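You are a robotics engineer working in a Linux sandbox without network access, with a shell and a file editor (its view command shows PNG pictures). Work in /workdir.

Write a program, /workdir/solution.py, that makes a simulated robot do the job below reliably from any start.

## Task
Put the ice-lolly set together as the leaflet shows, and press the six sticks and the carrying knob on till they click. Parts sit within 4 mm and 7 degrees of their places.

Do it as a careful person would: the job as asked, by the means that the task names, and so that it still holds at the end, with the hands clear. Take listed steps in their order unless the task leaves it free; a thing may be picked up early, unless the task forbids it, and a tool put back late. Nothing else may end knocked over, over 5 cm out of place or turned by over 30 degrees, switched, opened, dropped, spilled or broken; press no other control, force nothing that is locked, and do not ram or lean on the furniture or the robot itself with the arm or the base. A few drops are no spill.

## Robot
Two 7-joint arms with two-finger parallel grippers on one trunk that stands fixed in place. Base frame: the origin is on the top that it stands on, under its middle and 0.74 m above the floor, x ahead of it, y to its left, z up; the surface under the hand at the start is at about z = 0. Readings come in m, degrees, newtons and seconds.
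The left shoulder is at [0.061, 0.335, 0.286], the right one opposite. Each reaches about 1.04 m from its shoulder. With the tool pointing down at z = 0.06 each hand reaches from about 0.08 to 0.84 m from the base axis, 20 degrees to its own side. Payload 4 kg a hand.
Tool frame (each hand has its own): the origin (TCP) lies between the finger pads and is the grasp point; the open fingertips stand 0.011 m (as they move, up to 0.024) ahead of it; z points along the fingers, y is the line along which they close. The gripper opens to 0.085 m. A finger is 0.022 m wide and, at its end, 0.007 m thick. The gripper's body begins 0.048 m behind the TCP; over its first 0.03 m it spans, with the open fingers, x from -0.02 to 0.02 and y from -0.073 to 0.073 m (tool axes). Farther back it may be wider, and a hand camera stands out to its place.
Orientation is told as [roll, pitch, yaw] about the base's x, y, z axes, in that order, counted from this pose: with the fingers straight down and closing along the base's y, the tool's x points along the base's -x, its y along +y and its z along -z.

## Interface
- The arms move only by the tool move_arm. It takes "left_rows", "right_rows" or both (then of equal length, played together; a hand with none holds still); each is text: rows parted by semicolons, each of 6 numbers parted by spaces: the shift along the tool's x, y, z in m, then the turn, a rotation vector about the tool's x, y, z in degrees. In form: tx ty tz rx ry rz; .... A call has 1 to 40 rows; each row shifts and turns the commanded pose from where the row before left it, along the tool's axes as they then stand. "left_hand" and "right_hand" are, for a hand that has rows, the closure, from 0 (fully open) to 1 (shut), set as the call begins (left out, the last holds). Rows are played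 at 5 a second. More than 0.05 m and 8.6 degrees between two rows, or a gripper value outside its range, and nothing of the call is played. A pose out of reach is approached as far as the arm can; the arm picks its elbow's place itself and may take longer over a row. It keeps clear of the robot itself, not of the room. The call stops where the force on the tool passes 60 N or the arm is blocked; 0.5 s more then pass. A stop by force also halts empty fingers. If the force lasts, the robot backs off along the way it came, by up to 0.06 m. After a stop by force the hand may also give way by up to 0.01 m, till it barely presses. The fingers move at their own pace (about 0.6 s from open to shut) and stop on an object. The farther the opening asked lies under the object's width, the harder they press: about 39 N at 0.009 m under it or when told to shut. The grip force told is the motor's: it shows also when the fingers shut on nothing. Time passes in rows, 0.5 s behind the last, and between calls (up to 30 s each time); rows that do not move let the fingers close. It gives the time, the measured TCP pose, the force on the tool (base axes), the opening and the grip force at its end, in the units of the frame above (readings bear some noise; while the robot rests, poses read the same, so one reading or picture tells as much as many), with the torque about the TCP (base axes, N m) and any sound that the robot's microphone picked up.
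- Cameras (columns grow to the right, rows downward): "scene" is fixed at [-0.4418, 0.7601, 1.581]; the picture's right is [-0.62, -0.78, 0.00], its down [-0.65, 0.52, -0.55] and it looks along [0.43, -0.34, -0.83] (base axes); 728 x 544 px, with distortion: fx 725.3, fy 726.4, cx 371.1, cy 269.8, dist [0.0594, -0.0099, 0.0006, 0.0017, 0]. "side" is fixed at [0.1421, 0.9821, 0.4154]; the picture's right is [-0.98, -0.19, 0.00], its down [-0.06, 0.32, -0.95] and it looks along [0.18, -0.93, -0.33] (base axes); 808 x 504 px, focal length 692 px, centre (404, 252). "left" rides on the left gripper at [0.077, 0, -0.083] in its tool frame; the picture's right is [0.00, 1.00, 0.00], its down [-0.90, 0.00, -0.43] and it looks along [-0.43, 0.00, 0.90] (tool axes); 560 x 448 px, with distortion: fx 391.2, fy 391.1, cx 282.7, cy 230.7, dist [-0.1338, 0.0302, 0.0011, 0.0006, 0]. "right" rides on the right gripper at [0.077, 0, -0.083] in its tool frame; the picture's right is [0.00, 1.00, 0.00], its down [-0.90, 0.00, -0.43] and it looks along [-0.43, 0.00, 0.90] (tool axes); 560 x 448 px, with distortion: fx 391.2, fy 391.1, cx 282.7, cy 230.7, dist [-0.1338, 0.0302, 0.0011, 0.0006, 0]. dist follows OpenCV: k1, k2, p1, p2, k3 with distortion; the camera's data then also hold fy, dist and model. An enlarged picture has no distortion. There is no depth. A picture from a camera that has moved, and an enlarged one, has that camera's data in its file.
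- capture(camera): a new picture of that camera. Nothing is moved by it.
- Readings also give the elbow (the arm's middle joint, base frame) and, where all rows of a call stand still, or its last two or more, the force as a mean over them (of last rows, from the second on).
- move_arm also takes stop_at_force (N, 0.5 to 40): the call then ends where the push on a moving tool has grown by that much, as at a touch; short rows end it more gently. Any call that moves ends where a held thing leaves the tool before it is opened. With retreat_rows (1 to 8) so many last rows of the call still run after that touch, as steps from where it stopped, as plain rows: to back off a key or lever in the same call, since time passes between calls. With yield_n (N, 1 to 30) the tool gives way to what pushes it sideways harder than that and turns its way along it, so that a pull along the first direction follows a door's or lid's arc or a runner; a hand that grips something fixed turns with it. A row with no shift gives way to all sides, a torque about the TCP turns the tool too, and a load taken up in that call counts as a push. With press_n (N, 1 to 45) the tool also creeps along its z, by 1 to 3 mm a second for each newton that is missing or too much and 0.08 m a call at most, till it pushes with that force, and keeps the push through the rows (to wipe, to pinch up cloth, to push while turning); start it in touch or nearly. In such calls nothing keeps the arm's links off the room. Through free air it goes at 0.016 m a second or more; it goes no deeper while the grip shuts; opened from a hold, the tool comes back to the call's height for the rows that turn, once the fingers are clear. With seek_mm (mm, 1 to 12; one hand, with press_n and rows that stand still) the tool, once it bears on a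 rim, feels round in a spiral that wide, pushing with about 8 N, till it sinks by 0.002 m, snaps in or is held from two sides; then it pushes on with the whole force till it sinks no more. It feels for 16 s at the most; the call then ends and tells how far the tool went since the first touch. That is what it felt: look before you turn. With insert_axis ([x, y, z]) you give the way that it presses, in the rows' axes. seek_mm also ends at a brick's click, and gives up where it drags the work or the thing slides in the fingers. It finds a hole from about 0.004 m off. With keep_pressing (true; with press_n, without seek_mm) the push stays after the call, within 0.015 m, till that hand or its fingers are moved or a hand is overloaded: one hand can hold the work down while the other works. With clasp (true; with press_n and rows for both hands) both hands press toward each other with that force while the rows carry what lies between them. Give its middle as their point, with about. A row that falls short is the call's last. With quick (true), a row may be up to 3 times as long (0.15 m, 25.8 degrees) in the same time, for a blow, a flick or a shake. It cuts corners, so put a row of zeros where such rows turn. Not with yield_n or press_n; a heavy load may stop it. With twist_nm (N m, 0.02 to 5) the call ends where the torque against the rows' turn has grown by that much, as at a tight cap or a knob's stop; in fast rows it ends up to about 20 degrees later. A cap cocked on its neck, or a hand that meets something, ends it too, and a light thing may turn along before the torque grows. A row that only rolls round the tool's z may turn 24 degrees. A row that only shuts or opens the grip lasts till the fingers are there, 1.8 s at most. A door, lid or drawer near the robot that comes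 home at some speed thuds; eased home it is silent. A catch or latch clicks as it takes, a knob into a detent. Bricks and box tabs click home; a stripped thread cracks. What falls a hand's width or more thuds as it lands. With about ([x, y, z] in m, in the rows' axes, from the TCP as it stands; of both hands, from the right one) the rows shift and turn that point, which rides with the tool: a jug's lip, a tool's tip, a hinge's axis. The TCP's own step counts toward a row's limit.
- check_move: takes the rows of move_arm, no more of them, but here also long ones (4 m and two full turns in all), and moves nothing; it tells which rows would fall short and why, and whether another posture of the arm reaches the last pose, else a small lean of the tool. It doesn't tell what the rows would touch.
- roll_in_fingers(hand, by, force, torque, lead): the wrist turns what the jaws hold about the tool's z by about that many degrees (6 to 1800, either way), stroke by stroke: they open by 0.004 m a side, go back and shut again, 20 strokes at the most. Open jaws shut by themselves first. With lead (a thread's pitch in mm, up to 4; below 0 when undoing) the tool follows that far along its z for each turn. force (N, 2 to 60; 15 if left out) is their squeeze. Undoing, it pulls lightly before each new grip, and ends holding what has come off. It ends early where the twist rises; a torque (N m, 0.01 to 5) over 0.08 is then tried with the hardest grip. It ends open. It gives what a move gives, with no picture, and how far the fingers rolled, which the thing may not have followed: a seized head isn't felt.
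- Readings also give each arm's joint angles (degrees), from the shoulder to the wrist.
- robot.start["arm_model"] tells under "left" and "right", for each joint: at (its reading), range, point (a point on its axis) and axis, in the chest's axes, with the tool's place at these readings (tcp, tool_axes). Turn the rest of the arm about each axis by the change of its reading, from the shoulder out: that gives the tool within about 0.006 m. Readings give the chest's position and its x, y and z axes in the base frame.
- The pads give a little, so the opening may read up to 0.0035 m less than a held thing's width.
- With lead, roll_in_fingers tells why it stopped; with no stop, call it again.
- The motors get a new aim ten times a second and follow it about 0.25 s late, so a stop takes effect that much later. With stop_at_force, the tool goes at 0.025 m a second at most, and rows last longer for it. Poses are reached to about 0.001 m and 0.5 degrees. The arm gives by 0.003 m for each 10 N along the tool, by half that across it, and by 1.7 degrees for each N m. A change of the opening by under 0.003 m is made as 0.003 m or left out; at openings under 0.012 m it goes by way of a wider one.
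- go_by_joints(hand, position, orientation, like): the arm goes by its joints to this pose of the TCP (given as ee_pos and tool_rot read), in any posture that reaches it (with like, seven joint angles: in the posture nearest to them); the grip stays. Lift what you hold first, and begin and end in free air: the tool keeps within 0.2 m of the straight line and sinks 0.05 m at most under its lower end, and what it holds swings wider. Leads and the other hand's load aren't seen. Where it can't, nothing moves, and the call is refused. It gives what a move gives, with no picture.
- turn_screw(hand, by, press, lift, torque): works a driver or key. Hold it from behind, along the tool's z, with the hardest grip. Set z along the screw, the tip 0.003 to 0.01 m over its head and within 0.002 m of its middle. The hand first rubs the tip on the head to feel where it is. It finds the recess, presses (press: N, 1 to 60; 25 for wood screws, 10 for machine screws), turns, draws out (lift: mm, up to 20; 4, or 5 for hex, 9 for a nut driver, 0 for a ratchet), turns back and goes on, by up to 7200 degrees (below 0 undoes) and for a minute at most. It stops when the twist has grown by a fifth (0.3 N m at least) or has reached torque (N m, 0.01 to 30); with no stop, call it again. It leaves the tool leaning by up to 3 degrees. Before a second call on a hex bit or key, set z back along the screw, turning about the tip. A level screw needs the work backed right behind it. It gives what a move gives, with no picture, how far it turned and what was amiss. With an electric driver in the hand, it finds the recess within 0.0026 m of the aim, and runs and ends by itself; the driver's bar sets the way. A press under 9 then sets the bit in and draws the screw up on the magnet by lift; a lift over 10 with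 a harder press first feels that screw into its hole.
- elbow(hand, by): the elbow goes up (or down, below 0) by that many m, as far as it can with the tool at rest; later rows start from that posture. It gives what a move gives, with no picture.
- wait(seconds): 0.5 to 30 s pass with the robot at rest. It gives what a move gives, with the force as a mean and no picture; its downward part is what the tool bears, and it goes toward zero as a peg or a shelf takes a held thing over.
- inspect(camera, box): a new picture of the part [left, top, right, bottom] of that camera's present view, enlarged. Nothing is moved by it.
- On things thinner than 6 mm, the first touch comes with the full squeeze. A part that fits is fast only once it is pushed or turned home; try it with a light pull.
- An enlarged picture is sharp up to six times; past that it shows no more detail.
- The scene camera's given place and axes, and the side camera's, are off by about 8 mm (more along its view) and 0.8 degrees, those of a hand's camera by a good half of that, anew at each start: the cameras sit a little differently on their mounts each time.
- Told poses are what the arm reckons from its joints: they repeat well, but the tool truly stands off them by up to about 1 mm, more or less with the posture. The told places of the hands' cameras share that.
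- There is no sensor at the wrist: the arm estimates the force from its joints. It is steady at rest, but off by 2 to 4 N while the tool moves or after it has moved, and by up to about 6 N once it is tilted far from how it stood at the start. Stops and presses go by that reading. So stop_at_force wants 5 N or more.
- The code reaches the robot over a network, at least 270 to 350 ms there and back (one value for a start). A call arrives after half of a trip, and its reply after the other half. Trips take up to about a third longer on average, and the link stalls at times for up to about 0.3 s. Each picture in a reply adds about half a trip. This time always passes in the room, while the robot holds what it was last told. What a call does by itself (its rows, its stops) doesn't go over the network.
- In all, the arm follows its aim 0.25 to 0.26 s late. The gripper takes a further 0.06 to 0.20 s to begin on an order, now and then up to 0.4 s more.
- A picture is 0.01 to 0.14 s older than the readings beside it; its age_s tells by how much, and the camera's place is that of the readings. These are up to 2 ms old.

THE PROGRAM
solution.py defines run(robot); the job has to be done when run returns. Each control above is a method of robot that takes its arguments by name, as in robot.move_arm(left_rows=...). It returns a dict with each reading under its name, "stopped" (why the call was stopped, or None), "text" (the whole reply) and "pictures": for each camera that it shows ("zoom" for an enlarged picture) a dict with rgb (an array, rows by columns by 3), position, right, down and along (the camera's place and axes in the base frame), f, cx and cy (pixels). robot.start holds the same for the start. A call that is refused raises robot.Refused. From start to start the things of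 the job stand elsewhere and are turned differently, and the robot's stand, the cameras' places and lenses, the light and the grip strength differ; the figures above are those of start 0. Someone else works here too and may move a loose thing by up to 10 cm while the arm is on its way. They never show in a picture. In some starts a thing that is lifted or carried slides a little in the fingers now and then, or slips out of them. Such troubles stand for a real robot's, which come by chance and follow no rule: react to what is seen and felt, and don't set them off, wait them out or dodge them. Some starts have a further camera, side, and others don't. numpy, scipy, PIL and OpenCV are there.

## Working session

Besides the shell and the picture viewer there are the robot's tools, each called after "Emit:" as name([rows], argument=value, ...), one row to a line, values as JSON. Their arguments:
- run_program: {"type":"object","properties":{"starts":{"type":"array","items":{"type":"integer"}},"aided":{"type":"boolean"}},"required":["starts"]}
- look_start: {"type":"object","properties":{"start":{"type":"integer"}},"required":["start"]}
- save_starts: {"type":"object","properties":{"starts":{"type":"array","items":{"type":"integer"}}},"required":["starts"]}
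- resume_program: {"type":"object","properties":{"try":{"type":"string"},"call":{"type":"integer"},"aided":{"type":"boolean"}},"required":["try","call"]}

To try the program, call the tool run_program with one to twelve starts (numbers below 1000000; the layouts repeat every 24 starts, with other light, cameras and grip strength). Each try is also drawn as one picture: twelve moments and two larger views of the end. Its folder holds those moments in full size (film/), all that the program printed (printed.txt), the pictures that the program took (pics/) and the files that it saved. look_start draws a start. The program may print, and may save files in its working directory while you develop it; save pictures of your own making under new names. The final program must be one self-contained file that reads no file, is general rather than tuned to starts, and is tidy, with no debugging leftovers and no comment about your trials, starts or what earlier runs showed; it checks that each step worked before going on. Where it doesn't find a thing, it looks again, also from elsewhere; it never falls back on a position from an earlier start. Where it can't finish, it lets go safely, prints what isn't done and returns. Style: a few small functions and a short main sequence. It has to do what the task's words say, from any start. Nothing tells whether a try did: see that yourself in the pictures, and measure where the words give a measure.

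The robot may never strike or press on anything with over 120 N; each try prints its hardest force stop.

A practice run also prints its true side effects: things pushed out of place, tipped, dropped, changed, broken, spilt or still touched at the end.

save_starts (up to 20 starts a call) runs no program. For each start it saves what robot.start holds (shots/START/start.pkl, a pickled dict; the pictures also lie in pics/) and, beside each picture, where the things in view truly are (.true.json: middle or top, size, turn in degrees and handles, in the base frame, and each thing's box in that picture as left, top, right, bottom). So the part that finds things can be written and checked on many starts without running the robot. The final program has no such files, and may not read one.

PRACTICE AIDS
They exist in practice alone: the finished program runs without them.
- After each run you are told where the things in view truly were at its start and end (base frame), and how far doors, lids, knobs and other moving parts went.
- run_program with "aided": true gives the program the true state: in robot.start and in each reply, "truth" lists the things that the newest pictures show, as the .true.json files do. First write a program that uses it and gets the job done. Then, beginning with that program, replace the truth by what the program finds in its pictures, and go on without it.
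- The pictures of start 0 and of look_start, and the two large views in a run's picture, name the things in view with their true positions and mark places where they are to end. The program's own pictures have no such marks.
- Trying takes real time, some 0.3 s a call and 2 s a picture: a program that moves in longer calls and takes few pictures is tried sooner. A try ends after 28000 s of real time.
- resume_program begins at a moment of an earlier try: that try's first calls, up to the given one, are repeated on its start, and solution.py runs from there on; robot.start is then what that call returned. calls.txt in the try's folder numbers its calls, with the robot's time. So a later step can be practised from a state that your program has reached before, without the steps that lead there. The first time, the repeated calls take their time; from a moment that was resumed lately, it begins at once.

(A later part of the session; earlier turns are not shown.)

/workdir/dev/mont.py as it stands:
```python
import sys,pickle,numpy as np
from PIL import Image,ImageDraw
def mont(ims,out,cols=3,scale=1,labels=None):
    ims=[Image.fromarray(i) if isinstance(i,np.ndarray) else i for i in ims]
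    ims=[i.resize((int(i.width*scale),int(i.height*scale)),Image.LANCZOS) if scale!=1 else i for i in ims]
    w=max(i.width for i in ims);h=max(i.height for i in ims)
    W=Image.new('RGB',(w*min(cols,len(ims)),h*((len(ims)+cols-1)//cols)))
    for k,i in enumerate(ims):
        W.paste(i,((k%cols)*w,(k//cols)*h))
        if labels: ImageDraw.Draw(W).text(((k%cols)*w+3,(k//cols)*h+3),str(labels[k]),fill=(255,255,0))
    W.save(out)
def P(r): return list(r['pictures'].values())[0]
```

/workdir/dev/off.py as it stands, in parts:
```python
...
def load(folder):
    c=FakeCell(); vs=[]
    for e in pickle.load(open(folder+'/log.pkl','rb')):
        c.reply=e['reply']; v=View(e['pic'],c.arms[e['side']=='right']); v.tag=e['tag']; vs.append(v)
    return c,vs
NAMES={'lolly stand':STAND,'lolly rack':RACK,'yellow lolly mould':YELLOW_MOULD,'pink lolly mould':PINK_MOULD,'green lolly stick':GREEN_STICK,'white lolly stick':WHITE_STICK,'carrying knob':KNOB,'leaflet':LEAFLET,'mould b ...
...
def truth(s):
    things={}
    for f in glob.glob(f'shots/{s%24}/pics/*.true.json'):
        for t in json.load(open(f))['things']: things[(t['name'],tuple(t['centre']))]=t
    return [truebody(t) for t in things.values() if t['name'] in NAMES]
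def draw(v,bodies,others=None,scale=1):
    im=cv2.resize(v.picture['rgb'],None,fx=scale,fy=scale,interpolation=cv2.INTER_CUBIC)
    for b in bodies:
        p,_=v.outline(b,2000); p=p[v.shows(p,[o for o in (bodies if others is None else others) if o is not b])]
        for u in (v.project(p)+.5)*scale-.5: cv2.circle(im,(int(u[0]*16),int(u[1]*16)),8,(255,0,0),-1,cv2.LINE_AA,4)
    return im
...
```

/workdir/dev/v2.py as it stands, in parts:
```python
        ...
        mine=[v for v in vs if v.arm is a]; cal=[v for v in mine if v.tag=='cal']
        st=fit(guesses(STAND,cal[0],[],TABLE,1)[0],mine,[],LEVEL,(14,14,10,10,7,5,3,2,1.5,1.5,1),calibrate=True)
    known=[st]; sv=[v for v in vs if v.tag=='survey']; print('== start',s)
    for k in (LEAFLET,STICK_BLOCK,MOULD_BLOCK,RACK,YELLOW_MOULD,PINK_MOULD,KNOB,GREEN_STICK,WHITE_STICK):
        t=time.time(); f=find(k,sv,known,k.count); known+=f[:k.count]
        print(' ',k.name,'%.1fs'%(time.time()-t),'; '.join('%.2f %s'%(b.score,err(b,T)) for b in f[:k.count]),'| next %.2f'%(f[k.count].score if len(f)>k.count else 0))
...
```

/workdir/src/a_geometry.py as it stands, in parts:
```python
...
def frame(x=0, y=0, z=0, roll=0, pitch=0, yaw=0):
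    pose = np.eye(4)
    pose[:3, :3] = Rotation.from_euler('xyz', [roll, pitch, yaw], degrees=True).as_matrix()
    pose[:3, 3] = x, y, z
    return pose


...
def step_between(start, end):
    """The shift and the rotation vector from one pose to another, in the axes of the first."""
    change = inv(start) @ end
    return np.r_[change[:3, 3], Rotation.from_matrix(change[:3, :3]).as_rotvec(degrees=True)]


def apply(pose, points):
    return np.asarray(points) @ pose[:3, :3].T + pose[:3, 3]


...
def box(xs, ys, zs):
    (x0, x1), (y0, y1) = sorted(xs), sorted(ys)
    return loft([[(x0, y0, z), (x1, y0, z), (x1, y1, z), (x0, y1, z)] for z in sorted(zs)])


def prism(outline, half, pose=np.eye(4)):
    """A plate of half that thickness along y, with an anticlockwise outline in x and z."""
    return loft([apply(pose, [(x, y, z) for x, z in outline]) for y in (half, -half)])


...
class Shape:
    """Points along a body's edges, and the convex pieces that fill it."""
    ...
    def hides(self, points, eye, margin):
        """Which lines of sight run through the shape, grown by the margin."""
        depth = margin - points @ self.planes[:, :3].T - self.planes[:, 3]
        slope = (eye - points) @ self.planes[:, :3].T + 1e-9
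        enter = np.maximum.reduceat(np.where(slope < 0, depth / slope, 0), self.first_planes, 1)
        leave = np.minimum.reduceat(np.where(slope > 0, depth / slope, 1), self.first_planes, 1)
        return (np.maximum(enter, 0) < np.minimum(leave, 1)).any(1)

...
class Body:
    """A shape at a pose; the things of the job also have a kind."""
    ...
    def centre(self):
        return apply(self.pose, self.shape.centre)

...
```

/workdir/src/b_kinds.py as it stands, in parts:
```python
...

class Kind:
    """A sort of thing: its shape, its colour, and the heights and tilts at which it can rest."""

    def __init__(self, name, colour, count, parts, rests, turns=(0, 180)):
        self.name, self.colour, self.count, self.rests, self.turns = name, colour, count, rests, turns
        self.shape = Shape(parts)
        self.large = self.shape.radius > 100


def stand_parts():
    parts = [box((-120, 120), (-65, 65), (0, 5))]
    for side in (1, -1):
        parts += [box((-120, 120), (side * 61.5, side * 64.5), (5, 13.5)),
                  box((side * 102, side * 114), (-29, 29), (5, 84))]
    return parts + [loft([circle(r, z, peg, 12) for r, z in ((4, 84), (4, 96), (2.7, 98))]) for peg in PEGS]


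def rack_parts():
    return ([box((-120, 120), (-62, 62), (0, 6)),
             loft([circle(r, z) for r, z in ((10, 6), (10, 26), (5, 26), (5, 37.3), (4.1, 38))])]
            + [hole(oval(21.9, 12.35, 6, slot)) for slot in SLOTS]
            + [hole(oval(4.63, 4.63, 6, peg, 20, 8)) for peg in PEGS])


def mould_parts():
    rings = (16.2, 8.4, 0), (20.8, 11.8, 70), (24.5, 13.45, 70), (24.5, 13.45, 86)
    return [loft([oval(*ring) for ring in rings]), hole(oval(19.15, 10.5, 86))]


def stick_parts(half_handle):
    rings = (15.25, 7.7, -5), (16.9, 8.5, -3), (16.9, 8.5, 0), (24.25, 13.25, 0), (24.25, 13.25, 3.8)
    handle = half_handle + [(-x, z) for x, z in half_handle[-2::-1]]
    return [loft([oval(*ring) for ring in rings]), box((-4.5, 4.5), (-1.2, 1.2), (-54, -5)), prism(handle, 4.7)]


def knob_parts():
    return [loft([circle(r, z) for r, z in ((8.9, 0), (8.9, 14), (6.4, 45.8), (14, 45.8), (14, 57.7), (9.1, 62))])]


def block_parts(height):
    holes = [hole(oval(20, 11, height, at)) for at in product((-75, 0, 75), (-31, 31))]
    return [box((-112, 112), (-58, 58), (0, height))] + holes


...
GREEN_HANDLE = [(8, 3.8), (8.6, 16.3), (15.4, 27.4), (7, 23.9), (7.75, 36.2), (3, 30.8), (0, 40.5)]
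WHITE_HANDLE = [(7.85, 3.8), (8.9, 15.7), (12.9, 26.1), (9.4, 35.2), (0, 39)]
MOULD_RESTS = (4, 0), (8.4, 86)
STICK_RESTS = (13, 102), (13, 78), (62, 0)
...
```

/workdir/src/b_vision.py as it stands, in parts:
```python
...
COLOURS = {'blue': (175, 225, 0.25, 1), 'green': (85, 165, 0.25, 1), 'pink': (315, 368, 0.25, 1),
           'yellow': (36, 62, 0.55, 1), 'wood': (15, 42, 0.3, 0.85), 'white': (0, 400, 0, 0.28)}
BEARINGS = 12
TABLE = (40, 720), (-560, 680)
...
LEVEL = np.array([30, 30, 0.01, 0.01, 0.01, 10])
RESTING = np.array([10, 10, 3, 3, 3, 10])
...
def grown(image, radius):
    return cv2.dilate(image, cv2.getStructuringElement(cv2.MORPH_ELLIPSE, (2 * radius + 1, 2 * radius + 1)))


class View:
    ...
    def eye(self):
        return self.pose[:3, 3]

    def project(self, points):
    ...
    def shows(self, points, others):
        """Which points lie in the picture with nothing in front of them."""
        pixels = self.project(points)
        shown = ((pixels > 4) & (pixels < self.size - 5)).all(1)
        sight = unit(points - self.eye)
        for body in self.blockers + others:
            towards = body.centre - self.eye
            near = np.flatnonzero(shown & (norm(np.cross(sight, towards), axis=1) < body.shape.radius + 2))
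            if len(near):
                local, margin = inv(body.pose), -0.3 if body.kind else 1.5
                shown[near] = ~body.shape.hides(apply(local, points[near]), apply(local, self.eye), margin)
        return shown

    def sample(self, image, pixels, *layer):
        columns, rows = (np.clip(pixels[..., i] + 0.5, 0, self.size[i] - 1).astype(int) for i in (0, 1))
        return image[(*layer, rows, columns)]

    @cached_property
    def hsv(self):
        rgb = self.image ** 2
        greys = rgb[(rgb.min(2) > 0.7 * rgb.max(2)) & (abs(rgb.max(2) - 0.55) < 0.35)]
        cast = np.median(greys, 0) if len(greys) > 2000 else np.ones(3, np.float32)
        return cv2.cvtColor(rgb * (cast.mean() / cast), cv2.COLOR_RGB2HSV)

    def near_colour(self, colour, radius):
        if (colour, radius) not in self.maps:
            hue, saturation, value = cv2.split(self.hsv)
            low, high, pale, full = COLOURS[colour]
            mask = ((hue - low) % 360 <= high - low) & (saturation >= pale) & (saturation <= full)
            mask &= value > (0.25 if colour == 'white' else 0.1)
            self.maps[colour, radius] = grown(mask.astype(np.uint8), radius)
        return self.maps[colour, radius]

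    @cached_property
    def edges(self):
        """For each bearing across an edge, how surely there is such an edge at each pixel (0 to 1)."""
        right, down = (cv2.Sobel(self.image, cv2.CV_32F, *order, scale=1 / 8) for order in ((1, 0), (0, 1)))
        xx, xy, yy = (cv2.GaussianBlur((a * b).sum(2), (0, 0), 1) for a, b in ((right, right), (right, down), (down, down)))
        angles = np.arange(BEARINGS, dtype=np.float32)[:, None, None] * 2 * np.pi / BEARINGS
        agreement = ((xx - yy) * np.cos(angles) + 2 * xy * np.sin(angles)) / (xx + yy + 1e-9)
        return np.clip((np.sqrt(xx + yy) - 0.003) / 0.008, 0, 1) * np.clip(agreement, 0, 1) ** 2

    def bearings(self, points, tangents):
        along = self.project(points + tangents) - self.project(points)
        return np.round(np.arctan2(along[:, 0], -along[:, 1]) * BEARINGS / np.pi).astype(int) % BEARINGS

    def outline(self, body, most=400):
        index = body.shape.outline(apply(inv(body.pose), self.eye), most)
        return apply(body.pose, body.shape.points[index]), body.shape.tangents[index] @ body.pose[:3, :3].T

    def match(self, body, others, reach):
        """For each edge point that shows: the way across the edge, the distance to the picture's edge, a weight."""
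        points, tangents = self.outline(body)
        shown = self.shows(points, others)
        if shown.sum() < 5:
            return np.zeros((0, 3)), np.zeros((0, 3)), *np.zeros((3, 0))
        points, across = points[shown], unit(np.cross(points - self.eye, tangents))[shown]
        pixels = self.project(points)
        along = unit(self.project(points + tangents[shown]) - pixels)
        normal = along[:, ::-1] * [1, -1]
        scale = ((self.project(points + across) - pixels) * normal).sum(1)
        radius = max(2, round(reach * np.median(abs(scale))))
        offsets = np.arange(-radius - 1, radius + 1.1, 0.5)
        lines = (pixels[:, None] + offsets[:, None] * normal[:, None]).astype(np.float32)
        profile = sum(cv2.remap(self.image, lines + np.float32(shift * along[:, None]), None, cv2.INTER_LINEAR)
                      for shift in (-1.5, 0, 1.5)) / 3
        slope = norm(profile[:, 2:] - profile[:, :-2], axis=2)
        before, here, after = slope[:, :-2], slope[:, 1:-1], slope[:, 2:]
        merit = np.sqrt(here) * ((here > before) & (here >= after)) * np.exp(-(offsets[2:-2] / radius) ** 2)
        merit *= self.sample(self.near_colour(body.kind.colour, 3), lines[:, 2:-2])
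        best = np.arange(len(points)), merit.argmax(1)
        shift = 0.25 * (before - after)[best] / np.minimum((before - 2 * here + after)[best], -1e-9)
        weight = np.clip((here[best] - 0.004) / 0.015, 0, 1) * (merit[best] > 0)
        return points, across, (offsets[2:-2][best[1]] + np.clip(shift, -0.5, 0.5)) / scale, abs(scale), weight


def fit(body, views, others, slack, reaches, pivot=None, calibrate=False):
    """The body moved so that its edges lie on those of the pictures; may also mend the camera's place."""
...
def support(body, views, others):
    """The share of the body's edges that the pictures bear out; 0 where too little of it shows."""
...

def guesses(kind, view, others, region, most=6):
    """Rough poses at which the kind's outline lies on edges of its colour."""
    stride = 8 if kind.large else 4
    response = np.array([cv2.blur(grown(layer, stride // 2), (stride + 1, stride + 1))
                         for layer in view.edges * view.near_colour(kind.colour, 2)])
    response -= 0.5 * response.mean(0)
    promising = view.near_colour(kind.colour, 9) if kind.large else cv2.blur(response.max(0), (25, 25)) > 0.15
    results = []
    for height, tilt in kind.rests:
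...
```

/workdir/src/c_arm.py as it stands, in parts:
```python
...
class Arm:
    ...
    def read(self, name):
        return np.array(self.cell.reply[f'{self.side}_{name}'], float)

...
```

View /workdir/v/s11.png

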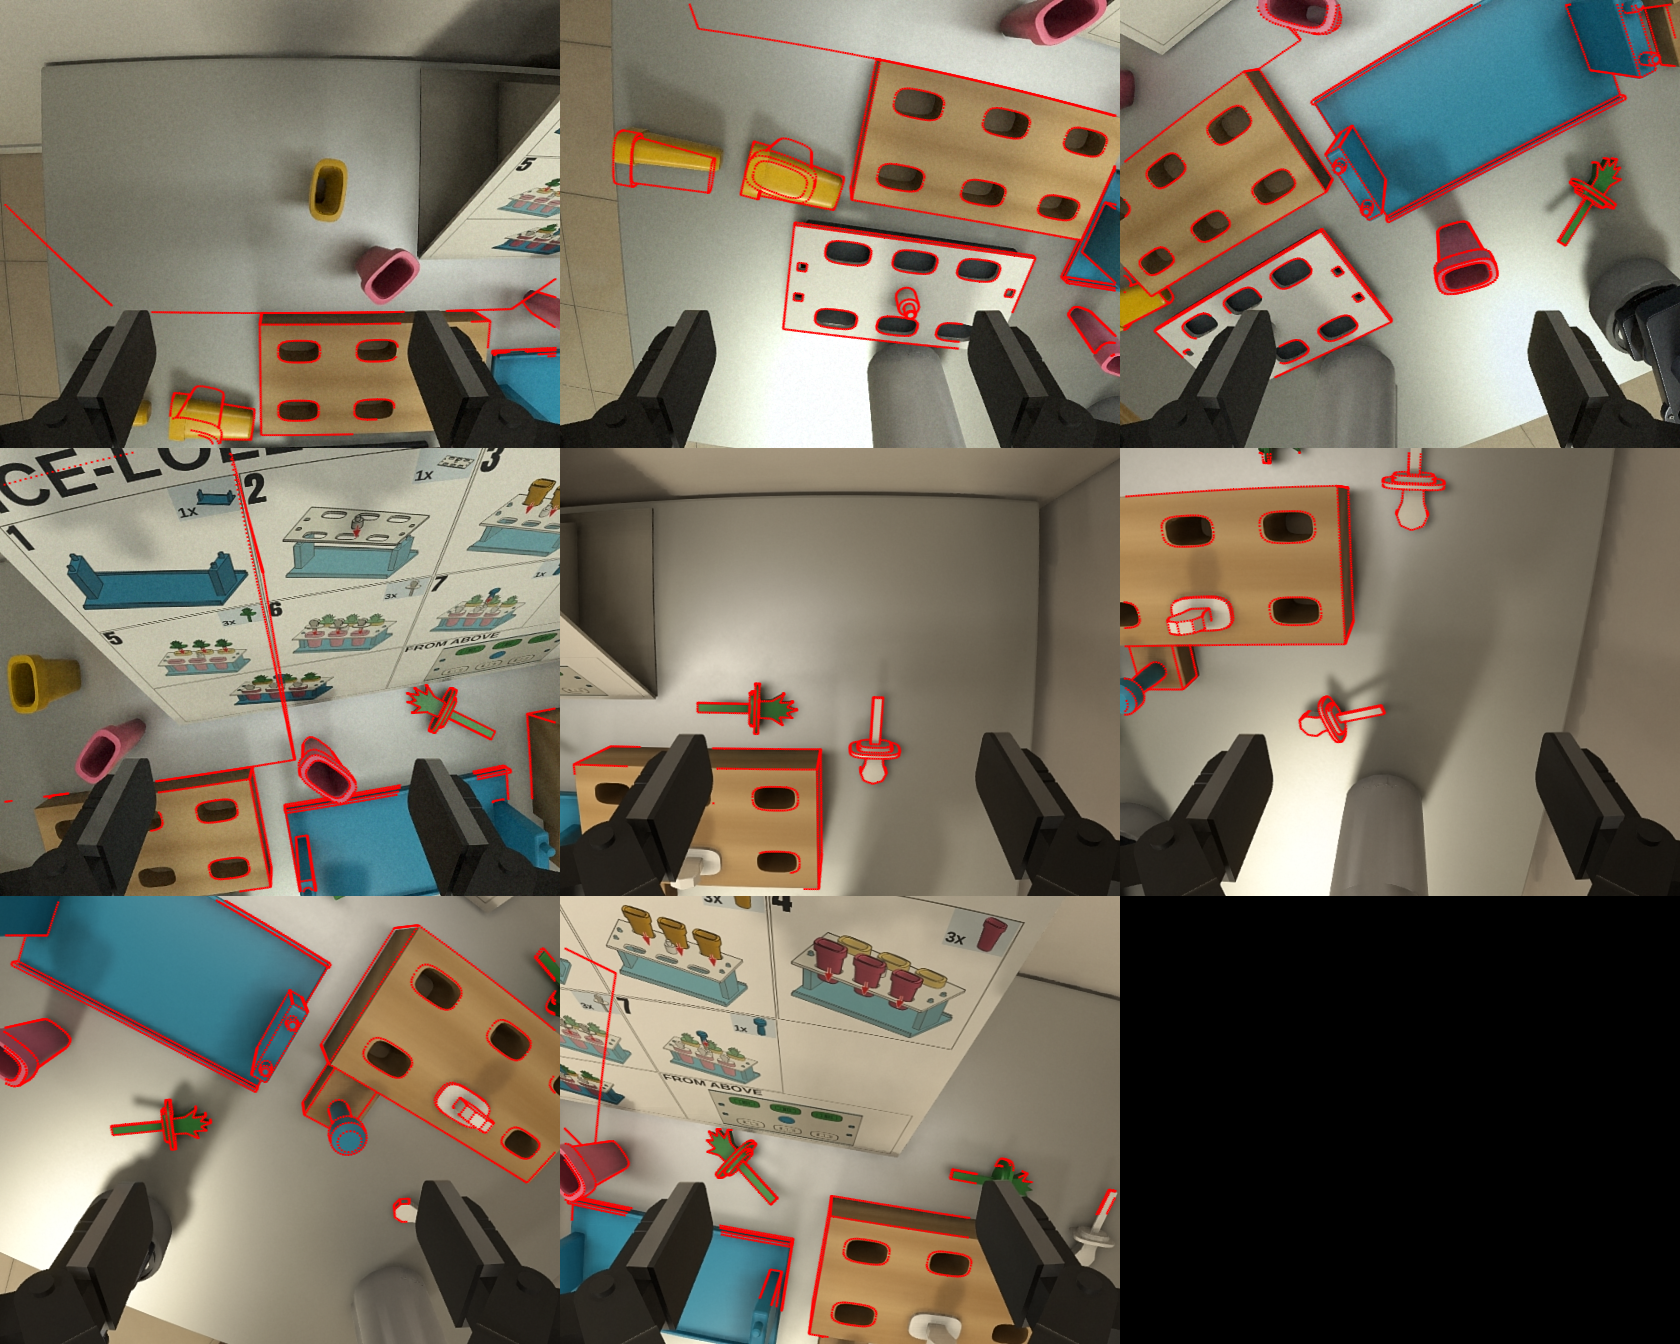

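```bash
cd /workdir; python3 - <<'E'
s=open('src/b_vision.py').read()
a=s.index('def guesses'); 
s=s[:a]+'''def guesses(kind, rest, views, others, region, most):
    """Rough poses at which the kind, resting like that, has its outline on edges of its colour."""
    stride = 8 if kind.large else 4
    spots = np.stack(np.meshgrid(*(np.arange(*limits, stride) for limits in region), [0.0]), -1).reshape(-1, 3)
    marks = spots + apply(rest, kind.mark)
    shown = np.array([view.shows(marks, others) for view in views])
    likely = shown & [view.sample(view.promising(kind), view.project(marks)) > 0 for view in views]
    keep = likely.any(0) & (2 * likely.sum(0) >= shown.sum(0))
    spots, shown = spots[keep], shown[:, keep]
    tiles = np.unique(spots[:, :2] // (16 * stride), axis=0, return_inverse=True)[1].ravel()
    turns = kind.turns if rest[2, 2] > 0.99 else (0, 360)
    width = norm(apply(rest, kind.shape.points)[:, :2], axis=1).max()
    results = []
    for tile, yaw in product(np.unique(tiles), np.arange(*turns, 100 * stride / width)):
        group, turned = spots[tiles == tile], frame(yaw=yaw) @ rest
        middle, total, count = group.mean(0), 0, 30
        for view, sees in zip(views, shown[:, tiles == tile]):
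            if sees.any() or kind.large:
                points, tangents = view.outline(Body(kind.shape, frame(*middle) @ turned), 80)
                pixels = view.project(points + (group - middle)[:, None])
                counted = view.sample(view.unhidden, pixels) * (sees | kind.large)[:, None]
                total += (view.sample(view.response(kind), pixels, view.bearings(points, tangents)) * counted).sum(1)
                count += counted.sum(1)
        results.append((np.max(total / count), frame(*group[np.argmax(total / count)]) @ turned))
    chosen = []
    for _, pose in sorted(results, key=lambda result: -result[0]):
        if len(chosen) < most and not any(alike(pose, other.pose, 4 * stride, 22) for other in chosen):
            chosen.append(Body(kind.shape, pose, kind))
    return chosen


def alike(pose, other, shift, turn):
    step = step_between(pose, other)
    return norm(step[:3]) < shift and norm(step[3:]) < turn


def find(kind, views, others, most, region=TABLE):
    """Up to so many things of the kind, among other things that are known."""
    slack, reaches = (LEVEL, (10, 7, 4, 2, 1.5)) if kind.large else (RESTING, (5, 4, 3, 2, 1.5))
    fitted = [fit(guess, views, others, slack, reaches)
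              for rest in kind.rests for guess in guesses(kind, rest, views, others, region, 4 * most + 2)]
    found = []
    for body in sorted(fitted, key=lambda body: -support(body, views, others)):
        body.score = support(body, views, others + found)
        if body.score > 0.3:
            found.append(body)
    return found


'''
s=s.replace('''    def bearings(''','''    @cached_property
    def unhidden(self):
        """The pixels that the fingers leave free, without the picture's border."""
        mask = np.pad(np.ones(self.size[::-1] - 2, np.uint8), 1)
        fingers = self.blockers[0]
        for piece in fingers.shape.pieces:
            cv2.fillConvexPoly(mask, cv2.convexHull(self.project(apply(fingers.pose, piece)).astype(np.int32)), 0)
        return cv2.erode(mask, np.ones((7, 7)))

    def response(self, kind):
        """The edges next to the kind's colour, spread so that a rough guess meets them."""
        key, radius = ('response', kind.colour, kind.large), 4 if kind.large else 2
        if key not in self.maps:
            layers = self.edges * (self.near_colour(kind.colour, 2) & self.unhidden)
            layers = np.array([cv2.blur(grown(layer, radius), (2 * radius + 1,) * 2) for layer in layers])
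            self.maps[key] = layers - 0.5 * layers.mean(0)
        return self.maps[key]

    def promising(self, kind):
        """Where the kind might be: on its colour and, if small, among edges that run both ways."""
        if kind.large:
            return self.near_colour(kind.colour, 9)
        layers = np.array([cv2.blur(layer, (41, 41)) for layer in self.response(kind).clip(0)])
        return np.minimum(layers, np.roll(layers, BEARINGS // 2, 0)).max(0) > 0.025

    def bearings(''')
s=s.replace('''                local, margin = inv(body.pose), -0.3 if body.kind else 1.5
                shown[near] = ~body.shape.hides(apply(local, points[near]), apply(local, self.eye), margin)''','''                local = inv(body.pose)
                shown[near] = ~body.shape.hides(apply(local, points[near]), apply(local, self.eye), 1.2)''')
open('src/b_vision.py','w').write(s)
s=open('src/b_kinds.py').read()
a=s.index('class Kind'); b=s.index('def stand_parts')
s=s[:a]+'''class Kind:
    """A sort of thing: its shape and colour, the poses in which it rests, and a height on its axis that shows."""

    def __init__(self, name, colour, parts, mark, rests=(np.eye(4),), turns=(0, 180)):
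        self.name, self.colour, self.mark, self.rests, self.turns = name, colour, (0, 0, mark), rests, turns
        self.shape = Shape(parts)
        self.large = self.shape.radius > 100


'''+s[b:]
a=s.index('MOULD_RESTS =')
s=s[:a]+'''MOULD_RESTS = frame(z=4), frame(y=43, z=8.4, roll=86), frame(x=-43, z=16, pitch=83)
STICK_RESTS = frame(z=62), frame(z=13, roll=102), frame(z=13, roll=78)
KNOB_RESTS = frame(z=30), frame(), frame(y=31, z=9, roll=84)

STAND = Kind('stand', 'blue', stand_parts(), 5)
LEAFLET = Kind('leaflet', 'white', leaflet_parts(), 5, turns=(-20, 20))
MOULD_BLOCK = Kind('mould block', 'wood', block_parts(36), 36)
STICK_BLOCK = Kind('stick block', 'wood', block_parts(62) + [box((-97, -53), (-115, -58), (0, 30))], 62, turns=(0, 360))
RACK = Kind('rack', 'white', rack_parts(), 6, (frame(z=18), frame()))
YELLOW_MOULD = Kind('yellow mould', 'yellow', mould_parts(), 43, MOULD_RESTS)
PINK_MOULD = Kind('pink mould', 'pink', mould_parts(), 43, MOULD_RESTS)
GREEN_STICK = Kind('green stick', 'green', stick_parts(GREEN_HANDLE), 4, STICK_RESTS)
WHITE_STICK = Kind('white stick', 'white', stick_parts(WHITE_HANDLE), 4, STICK_RESTS)
KNOB = Kind('knob', 'blue', knob_parts(), 31, KNOB_RESTS, (0, 1))


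'''
s=s.replace('def block_parts','''def leaflet_parts():
    edges, pieces = prism([(0, 0), (192, 0), (192, 265)], 210)
    return [(edges[(edges[:, 2:, 2] > 0.5).any(1)], pieces)]


def block_parts''')
open('src/b_kinds.py','w').write(s)
s=open('dev/v2.py').read()
s=s.replace("guesses(STAND,cal[0],[],TABLE,1)","guesses(STAND,np.eye(4),cal[:1],[],TABLE,1)").replace("        t=time.time(); f","        k.count=3 if k.name.split()[-1] in('mould','stick') else 1\n        t=time.time(); f")
open('dev/v2.py','w').write(s)
E
export OMP_NUM_THREADS=1 OPENBLAS_NUM_THREADS=1; python3 dev/v2.py 0 1 2 & python3 dev/v2.py 6 9 11 > /tmp/o2; wait; cat /tmp/o2
```

```text
== start 0
  leaflet 9.9s 0.67 no truth [ 706.8 -344.     0.    -0.     0.    -0. ] | next 0.58
  stick block 8.3s 0.60 -0,-0,-0/0 | next 0.00
  mould block 3.2s 0.81 no truth [400.2 334.9  -0.    0.   -0.   85.2] | next 0.00
  rack 39.3s 0.79 2,0,-0/0 | next 0.31
  yellow mould 6.2s 0.88 1,1,-1/1; 0.74 1,0,-1/1; 0.72 1,-1,-1/1 | next 0.31
  pink mould 9.2s 0.87 1,1,-1/1; 0.76 1,-1,2/1; 0.76 1,-0,1/1 | next 0.46
  knob 5.5s 0.72 -0,0,-0/1 | next 0.37
  green stick 8.1s 0.80 1,0,-1/1; 0.79 -1,0,-1/1; 0.79 0,0,-1/1 | next 0.50
  white stick 36.7s 0.80 0,-0,0/2; 0.80 0,-0,-2/0; 0.74 1,-0,2/2 | next 0.57
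== start 1
  leaflet 8.2s 0.59 FALSE? [ 657.2 -441.7   -0.     0.    -0.    -0. ] | next 0.50
  stick block 10.3s 0.62 no truth [ 356.1 -200.2   -0.    -0.    -0.   -89.9] | next 0.00
  mould block 4.0s 0.82 no truth [354.8 340.3  -0.    0.   -0.   89.9] | next 0.00
  rack 40.3s 0.82 0,-0,-0/0 | next 0.00
  yellow mould 7.5s 0.73 -0,1,-2/1; 0.73 -0,0,1/1; 0.70 0,1,-1/1 | next 0.34
  pink mould 8.1s 0.90 -2,0,-2/1; 0.84 -0,0,-1/0; 0.75 1,-0,1/0 | next 0.38
  knob 5.9s 0.77 -0,0,-0/0 | next 0.36
  green stick 7.3s 0.81 -1,-1,-2/1; 0.80 -1,0,-1/1; 0.79 -0,-0,-1/1 | next 0.46
  white stick 60.3s 0.85 -0,-0,-1/0; 0.82 -1,-0,-0/1; 0.80 0,-0,-0/1 | next 0.55
== start 2
  leaflet 8.6s 0.52 no truth [631.7 -37.4   0.    0.    0.   -0.8] | next 0.48
  stick block 8.5s 0.65 -0,1,-0/0 | next 0.32
  mould block 3.1s 0.80 no truth [404.4 340.9  -0.   -0.    0.   90. ] | next 0.00
  rack 35.7s 0.83 -0,1,-0/0 | next 0.34
  yellow mould 6.1s 0.67 1,1,1/1; 0.64 -0,1,-1/1; 0.61 -0,1,1/1 | next 0.40
  pink mould 6.2s 0.86 -0,1,0/1; 0.83 -1,1,-0/1; 0.75 -1,1,-1/1 | next 0.38
  knob 4.9s 0.84 0,0,-1/0 | next 0.34
  green stick 7.8s 0.82 0,0,-1/1; 0.80 -1,1,-3/1; 0.79 0,1,-0/1 | next 0.50
  white stick 39.7s 0.87 0,0,-1/0; 0.81 0,0,-0/1; 0.74 0,1,-0/1 | next 0.52
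== start 6
  leaflet 9.1s 0.76 no truth [ 703.6 -339.4   -0.     0.    -0.     0. ] | next 0.70
  stick block 7.7s 0.55 0,-0,-0/1 | next 0.00
  mould block 3.0s 0.88 no truth [404.4 339.6  -0.   -0.   -0.   89.9] | next 0.00
  rack 37.3s 0.81 0,-0,-0/0 | next 0.39
  yellow mould 6.7s 0.83 -0,-0,-1/1; 0.80 -1,-0,-1/173; 0.58 -2,3,1/5 | next 0.43
  pink mould 8.8s 0.83 -0,0,-0/1; 0.80 0,-1,-1/0; 0.72 0,-0,1/1 | next 0.40
  knob 6.1s 0.69 0,0,-0/1 | next 0.35
  green stick 9.0s 0.83 -1,0,-1/1; 0.79 1,-1,-0/1; 0.73 1,-0,-1/1 | next 0.39
  white stick 37.9s 0.84 0,0,-1/1; 0.70 -0,1,-0/1; 0.54 -1,0,-2/24 | next 0.52
== start 9
  leaflet 8.0s 0.58 -1,-4,-1/0 | next 0.36
  stick block 6.8s 0.60 no truth [ 405.7 -249.3   -0.    -0.    -0.   -90. ] | next 0.31
  mould block 2.6s 0.72 no truth [404.2 290.   -0.   -0.   -0.   89.9] | next 0.00
  rack 34.8s 0.73 -0,0,-0/1 | next 0.00
  yellow mould 5.9s 0.70 -1,1,1/1; 0.63 -1,1,-1/1; 0.53 2,0,-1/19 | next 0.31
  pink mould 5.9s 0.81 -1,0,-1/1; 0.74 -1,1,-1/1; 0.67 -2,0,-1/1 | next 0.30
  knob 4.6s 0.79 -0,1,-1/1 | next 0.36
  green stick 7.0s 0.83 -1,0,-0/155; 0.80 -0,1,-0/1; 0.83 -0,1,-1/2 | next 0.37
  white stick 43.7s 0.83 -0,0,-1/0; 0.82 -0,1,-1/0; 0.79 -0,1,-1/0 | next 0.48
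== start 11
  leaflet 8.8s 0.61 no truth [ 656.2 -421.6   -0.     0.    -0.    -0.1] | next 0.39
  stick block 9.3s 0.58 -1,-0,-0/0 | next 0.32
  mould block 3.8s 0.90 no truth [339.7 326.5  -0.   -0.   -0.   90. ] | next 0.00
  rack 37.4s 0.83 0,-2,-0/0 | next 0.32
  yellow mould 6.8s 0.84 -0,0,-0/1; 0.53 1,15,-0/1; 0.42 -1,-3,5/21 | next 0.50
  pink mould 8.9s 0.84 -0,-1,-0/0; 0.83 0,-1,1/1; 0.82 0,-1,-0/1 | next 0.44
  knob 5.4s 0.75 0,-1,1/1 | next 0.44
  green stick 7.5s 0.84 -0,-1,-1/0; 0.84 -0,-1,-2/1; 0.81 0,-0,1/1 | next 0.45
  white stick 43.9s 0.79 -0,-1,0/1; 0.78 -1,-1,0/2; 0.74 1,-1,2/2 | next 0.52
```

```bash
cd /workdir; cat > dev/v3.py <<'E'
from off import *
import collections
acc=collections.defaultdict(list); ims=[]
for s in range(12):
    c,vs=load(sorted(glob.glob(f'runs/00[89]_start{s}'))[-1]); T=truth(s)
    for a in c.arms:
        mine=[v for v in vs if v.arm is a]; cal=[v for v in mine if v.tag=='cal']
        st=fit(guesses(STAND,np.eye(4),cal[:1],[],TABLE,1)[0],mine,[],LEVEL,(14,14,10,10,7,5,3,2,1.5,1.5,1),calibrate=True)
    for v in vs:
        ms={}
        for b in T:
            m=np.zeros(v.size[::-1],np.uint8)
            if (apply(inv(v.pose),np.concatenate([apply(b.pose,p) for p in b.shape.pieces]))[:,2]<50).any(): continue
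            for p in b.shape.pieces[:-1 if 'stick' in b.kind.name.split()[-1] else None]: cv2.fillConvexPoly(m,cv2.convexHull(v.project(apply(b.pose,p)).astype(np.int32)),1)
            ms[b]=m
        tot=sum(grown(m,2) for m in ms.values())
        for b,m in ms.items():
            k=(cv2.erode(m,np.ones((5,5)))>0)&(tot==1)&(v.unhidden>0)
            if k.sum(): acc[b.kind.name].append(v.hsv[k][::3])
for n,a in acc.items():
    a=np.concatenate(a); h=a[:,0]; 
    if 'pink' in n: h=(h-200)%360+200
    q=[1,5,25,50,75,95,99]; print(n.ljust(13),'H',np.percentile(h,q).round(),'S',np.percentile(a[:,1],q),'V',np.percentile(a[:,2],q))
E
python3 dev/v3.py
```

```text
stand         H [198. 199. 200. 201. 202. 203. 205.] S [0.42 0.48 0.56 0.64 0.68 0.82 0.87] V [0.27 0.34 0.48 0.57 0.64 0.73 0.78]
rack          H [  1.   6.  23. 211. 285. 353. 359.] S [0.   0.01 0.02 0.03 0.04 0.12 0.17] V [0.1  0.16 0.54 0.68 0.76 0.86 0.92]
pink mould    H [338. 341. 345. 347. 349. 362. 390.] S [0.25 0.37 0.47 0.51 0.63 0.73 0.79] V [0.14 0.18 0.29 0.4  0.51 0.74 0.83]
yellow mould  H [32. 37. 40. 42. 44. 46. 47.] S [0.25 0.5  0.71 0.83 0.98 1.   1.  ] V [0.15 0.2  0.32 0.46 0.6  0.81 0.89]
white stick   H [  3.  10.  24.  32. 216. 337. 357.] S [0.   0.01 0.02 0.04 0.06 0.11 0.2 ] V [0.26 0.35 0.48 0.6  0.71 0.82 0.89]
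stick block   H [30. 31. 32. 33. 34. 36. 37.] S [0.29 0.36 0.4  0.44 0.47 0.64 0.79] V [0.11 0.17 0.36 0.55 0.63 0.72 0.77]
green stick   H [109. 116. 120. 122. 124. 127. 132.] S [0.13 0.33 0.45 0.51 0.55 0.6  0.65] V [0.14 0.19 0.29 0.37 0.44 0.54 0.6 ]
knob          H [152. 192. 198. 199. 200. 201. 202.] S [0.14 0.35 0.61 0.67 0.7  0.72 0.75] V [0.16 0.21 0.33 0.52 0.62 0.71 0.76]
leaflet       H [  7.  22.  35.  45. 199. 319. 354.] S [0.   0.01 0.03 0.04 0.11 0.48 0.67] V [0.13 0.21 0.45 0.6  0.68 0.76 0.79]
mould block   H [27. 29. 31. 33. 34. 35. 36.] S [0.33 0.38 0.42 0.44 0.47 0.61 0.73] V [0.15 0.21 0.4  0.54 0.63 0.72 0.79]
```

```bash
cd /workdir; python3 - <<'E'
s=open('src/b_vision.py').read()
s=s.replace("""'yellow': (36, 62, 0.55, 1), 'wood': (15, 42, 0.3, 0.85), 'white': (0, 400, 0, 0.28)}""","""'yellow': (35, 62, 0.5, 1), 'wood': (20, 40, 0.25, 0.85), 'white': (0, 360, 0, 0.2)}""")
s=s.replace("""        merit *= self.sample(self.near_colour(body.kind.colour, 3), lines[:, 2:-2])
""","""        trust = self.sample(self.edges, lines[:, 2:-2], self.bearings(points, tangents[shown])[:, None])
        trust *= self.sample(self.near_colour(body.kind.colour, 3), lines[:, 2:-2])
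        merit *= trust
""")
s=s.replace("""        weight = np.clip((here[best] - 0.004) / 0.015, 0, 1) * (merit[best] > 0)
""","""        weight = trust[best] * (merit[best] > 0)
""")
s=s.replace("""        if kind.large:
            return self.near_colour(kind.colour, 9)
        layers""","""        if kind.large and kind is not RACK:
            return self.near_colour(kind.colour, 9)
        layers""")
s=s.replace("if sees.any() or kind.large:","if sees.any():").replace("* (sees | kind.large)[:, None]","* sees[:, None]")
s=s.replace("4 * stride, 22)","3 * stride, 12)").replace("4 * most + 2","6 * most")
open('src/b_vision.py','w').write(s)
s=open('dev/v2.py').read()
s=s.replace("find(k,sv,known,k.count)","find(k,sv,known,k.count,((400,560),(-100,200)) if k is LEAFLET else TABLE)")
open('dev/v2.py','w').write(s)
E
export OMP_NUM_THREADS=1 OPENBLAS_NUM_THREADS=1; python3 dev/v2.py 0 2  & python3 dev/v2.py 6 9 11 > /tmp/o2; wait; cat /tmp/o2; python3 -m cProfile -s tottime dev/v2.py 1 | head -40
```

```text
== start 0
  leaflet 0.8s 0.54 no truth [503.8  65.3  -0.    0.   -0.   -0.1] | next 0.00
  stick block 3.6s 0.54 -0,-0,-0/0 | next 0.00
  mould block 1.5s 0.70 no truth [400.2 334.9  -0.   -0.   -0.   85.2] | next 0.00
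  rack 8.2s 0.68 2,0,-0/0 | next 0.00
  yellow mould 6.8s 0.71 1,-1,-1/1; 0.71 1,1,-1/1; 0.65 1,0,-1/1 | next 0.38
  pink mould 8.1s 0.75 1,1,-1/1; 0.68 1,-0,0/1; 0.68 1,-1,3/1 | next 0.41
  knob 4.2s 0.54 -0,0,-0/1 | next 0.00
  green stick 8.1s 0.47 0,0,-0/1; 0.47 0,0,-1/1; 0.46 -1,0,-1/1 | next 0.00
  white stick 36.2s 0.58 -0,-0,-2/0; 0.53 -0,-0,0/1; 0.48 1,-0,2/1 | next 0.45
== start 2
  leaflet 0.8s 0.48 no truth [493.2  64.8  -0.   -0.   -0.   -1.1] | next 0.00
  stick block 4.0s 0.59 -0,1,-0/0 | next 0.00
  mould block 1.5s 0.70 no truth [404.3 340.9  -0.   -0.    0.   90. ] | next 0.00
  rack 10.1s 0.72 -0,1,-0/0 | next 0.00
  yellow mould 8.4s 0.59 -0,1,1/1; 0.56 1,1,2/0; 0.56 -0,1,-0/1 | next 0.45
  pink mould 7.1s 0.69 -0,1,0/1; 0.66 -1,1,-1/1; 0.61 -1,1,-1/1 | next 0.42
  knob 5.0s 0.64 0,0,-1/0 | next 0.00
  green stick 9.0s 0.50 -1,1,-3/1; 0.47 0,0,-1/1; 0.44 0,1,-0/1 | next 0.00
  white stick 35.3s 0.62 0,0,-2/0; 0.56 0,0,-1/1; 0.49 -0,1,-1/1 | next 0.42
== start 6
  leaflet 0.9s 0.44 no truth [503.1  65.7  -0.    0.   -0.    0.2] | next 0.00
  stick block 3.8s 0.50 0,-0,-0/1 | next 0.00
  mould block 1.4s 0.80 no truth [404.4 339.6  -0.   -0.   -0.   89.9] | next 0.00
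  rack 9.0s 0.71 0,-0,-0/0 | next 0.00
  yellow mould 7.3s 0.71 -1,-0,-1/1; 0.57 -1,-0,-1/173; 0.56 -1,2,1/4 | next 0.40
  pink mould 7.6s 0.76 -0,0,-0/1; 0.68 0,-1,-1/1; 0.61 0,0,1/1 | next 0.32
  knob 4.3s 0.52 1,1,-0/1 | next 0.00
  green stick 8.8s 0.49 -1,0,-1/1; 0.46 1,-0,-1/1; 0.42 1,-0,-1/0 | next 0.00
  white stick 32.9s 0.61 0,0,-1/1; 0.48 -0,1,-0/1; 0.45 1,-0,-1/0 | next 0.35
== start 9
  leaflet 0.9s 0.51 -1,-4,-0/0 | next 0.00
  stick block 4.0s 0.53 no truth [ 405.7 -249.3   -0.    -0.    -0.   -90. ] | next 0.00
  mould block 1.7s 0.63 no truth [404.2 290.   -0.    0.   -0.   89.9] | next 0.00
  rack 12.5s 0.64 -0,0,-0/1 | next 0.00
  yellow mould 6.8s 0.60 -1,1,1/1; 0.60 -1,-0,-0/0; 0.56 -1,1,-1/1 | next 0.00
  pink mould 7.3s 0.71 -1,0,-1/1; 0.63 -1,1,-1/1; 0.55 -2,0,-1/1 | next 0.00
  knob 5.2s 0.61 -0,1,-1/1 | next 0.00
  green stick 8.9s 0.43 -1,0,-0/155; 0.41 -1,1,-0/1; 0.35 -0,1,-1/6 | next 0.00
  white stick 43.9s 0.59 -0,1,-1/0; 0.58 -0,0,-1/1; 0.55 -0,1,-1/0 | next 0.34
== start 11
  leaflet 1.0s 0.40 no truth [454.6  63.7  -0.   -0.   -0.    0.7] | next 0.00
  stick block 4.4s 0.52 -1,-0,-0/0 | next 0.00
  mould block 1.8s 0.80 no truth [339.7 326.5  -0.   -0.   -0.   90. ] | next 0.00
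  rack 11.5s 0.68 0,-2,-0/0 | next 0.00
  yellow mould 8.4s 0.71 -0,-0,-0/1; 0.56 -0,-1,3/1; 0.45 -0,-1,-1/2 | next 0.37
  pink mould 11.7s 0.71 0,-1,1/1; 0.70 0,-1,-0/1; 0.67 -0,-1,0/1 | next 0.31
  knob 5.0s 0.58 0,-1,1/1 | next 0.00
  green stick 9.5s 0.49 -0,-1,-1/0; 0.47 -0,-1,-1/1; 0.45 0,-0,1/1 | next 0.00
  white stick 45.6s 0.54 -0,-1,0/0; 0.53 -1,-0,0/1; 0.45 1,-1,2/1 | next 0.44
== start 1
  leaflet 1.1s 0.41 0,-4,-0/1 | next 0.00
  stick block 4.9s 0.55 no truth [ 356.1 -200.2   -0.    -0.    -0.   -89.9] | next 0.00
  mould block 2.0s 0.72 no truth [354.8 340.3  -0.    0.   -0.   89.9] | next 0.00
  rack 14.5s 0.69 0,-0,-0/0 | next 0.00
  yellow mould 10.6s 0.65 -0,1,-2/1; 0.63 -0,0,1/1; 0.63 0,1,-1/1 | next 0.53
  pink mould 11.1s 0.80 -2,0,-2/1; 0.67 1,-0,1/0; 0.66 -0,0,-1/0 | next 0.00
  knob 5.6s 0.59 -0,0,-0/0 | next 0.00
  green stick 10.9s 0.49 -1,-1,-2/1; 0.44 -0,-0,-1/1; 0.40 -1,0,-1/1 | next 0.00
  white stick 58.9s 0.60 -0,-0,-1/0; 0.53 0,-0,0/1; 0.52 -1,-0,-0/1 | next 0.40
         52370150 function calls (52262178 primitive calls) in 124.392 seconds

   Ordered by: internal time

   ncalls  tottime  percall  cumtime  percall filename:lineno(function)
   153844   15.160    0.000   20.825    0.000 ALL:294(sample)
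   256123   11.839    0.000   28.662    0.000 ALL:271(project)
       22   10.984    0.499   87.090    3.959 ALL:421(guesses)
  1080685    9.148    0.000    9.148    0.000 {method 'reduce' of 'numpy.ufunc' objects}
   693861    9.001    0.000    9.091    0.000 ALL:43(apply)
   105974    8.125    0.000   12.275    0.000 ALL:117(hides)
   251831    3.712    0.000   11.211    0.000 numeric.py:1556(cross)
   768369    3.601    0.000    3.601    0.000 ALL:273(<genexpr>)
   211948    3.600    0.000    3.600    0.000 {method 'reduceat' of 'numpy.ufunc' objects}
    91190    3.489    0.000   16.484    0.000 ALL:125(outline)
   152383    3.149    0.000    4.395    0.000 ALL:23(frame)
  1511620    2.602    0.000    4.062    0.000 numeric.py:1420(normalize_axis_tuple)
   461532    2.421    0.000    5.665    0.000 ALL:295(<genexpr>)
   365668    2.100    0.000    4.608    0.000 _linalg.py:557(inv)
    15266    1.773    0.000   23.605    0.002 ALL:281(shows)
   755673    1.765    0.000    6.616    0.000 numeric.py:1482(moveaxis)
   256267    1.765    0.000    1.961    0.000 shape_base.py:380(stack)
  1267791    1.707    0.000    1.707    0.000 {method 'astype' of 'numpy.ndarray' objects}
   312835    1.634    0.000    1.634    0.000 _methods.py:98(_clip)
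     2328    1.302    0.001    1.302    0.001 {blur}
   259474    1.190    0.000    4.489    0.000 _linalg.py:2623(norm)
       47    1.135    0.024    1.135    0.024 {method 'encode' of 'ImagingEncoder' objects}
    14960    1.114    0.000   30.368    0.002 ALL:356(match)
    91190    1.096    0.000   19.828    0.000 ALL:352(outline)
    76841    1.006    0.000    9.892    0.000 ALL:348(bearings)
```

```bash
cd /workdir; cat > dev/v4.py <<'E'
from off import *
# cache candidates for tuning the verification
for s in map(int,sys.argv[1:]):
    c,vs=load(sorted(glob.glob(f'runs/00[89]_start{s}'))[-1])
    for a in c.arms:
        mine=[v for v in vs if v.arm is a]; cal=[v for v in mine if v.tag=='cal']
        st=fit(guesses(STAND,np.eye(4),cal[:1],[],TABLE,1)[0],mine,[],LEVEL,(14,14,10,10,7,5,3,2,1.5,1.5,1),calibrate=True)
    known=[st]; sv=[v for v in vs if v.tag=='survey']; out=[('stand',st.pose,True)]
    for k in (LEAFLET,STICK_BLOCK,MOULD_BLOCK,RACK,YELLOW_MOULD,PINK_MOULD,KNOB,GREEN_STICK,WHITE_STICK):
        n=3 if k.name.split()[-1] in('mould','stick') else 1
        f=find(k,sv,known,n,((400,560),(-100,200)) if k is LEAFLET else TABLE); known+=f[:n]
        out+=[(k.name,b.pose,i<n) for i,b in enumerate(f)]
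    pickle.dump(([a.camera_error for a in c.arms],out),open(f'v/c{s}.pkl','wb'))
E
sed -i 's/if body.score > 0.3:/if body.score > 0.25:/' src/b_vision.py
export OMP_NUM_THREADS=1 OPENBLAS_NUM_THREADS=1; python3 dev/v4.py 0 2 3 5 6 7 & python3 dev/v4.py 1 9 11 4 8 10; wait
cat > dev/v5.py <<'E'
from off import *
K={k.name:k for k in NAMES.values()}
def cached(s):
    c,vs=load(sorted(glob.glob(f'runs/00[89]_start{s}'))[-1]); ce,out=pickle.load(open(f'v/c{s}.pkl','rb'))
    for a,e in zip(c.arms,ce): a.camera_error=e
    return c,vs,[Body(K[n].shape,p,K[n]) for n,p,t in out if t],[Body(K[n].shape,p,K[n]) for n,p,t in out if not t]
def crop(v,b,others,half=55):
    im=draw(v,[b],others,2); u=(v.project(b.centre[None])[0]*2).astype(int); im=np.pad(im,((300,300),(300,300),(0,0)))
    u=u.clip(0,[1120,896]); return cv2.resize(im[u[1]+300-2*half:u[1]+300+2*half,u[0]+300-2*half:u[0]+300+2*half],(200,200))
if __name__=='__main__':
    ims=[];lab=[]
    for s in range(12):
        c,vs,good,bad=cached(s); sv=[v for v in vs if v.tag=='survey']
        for b in bad:
            sc=support(b,sv,good)
            if sc>.36:
                v=max(sv,key=lambda v:support(b,[v],good)); ims.append(crop(v,b,good)); lab.append('%d %s %.2f z%d'%(s,b.kind.name,sc,b.pose[2,3]))
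    mont(ims[:40],'v/a.png',8,labels=lab); print(len(ims))
E
python3 dev/v5.py
```

```text
43
```

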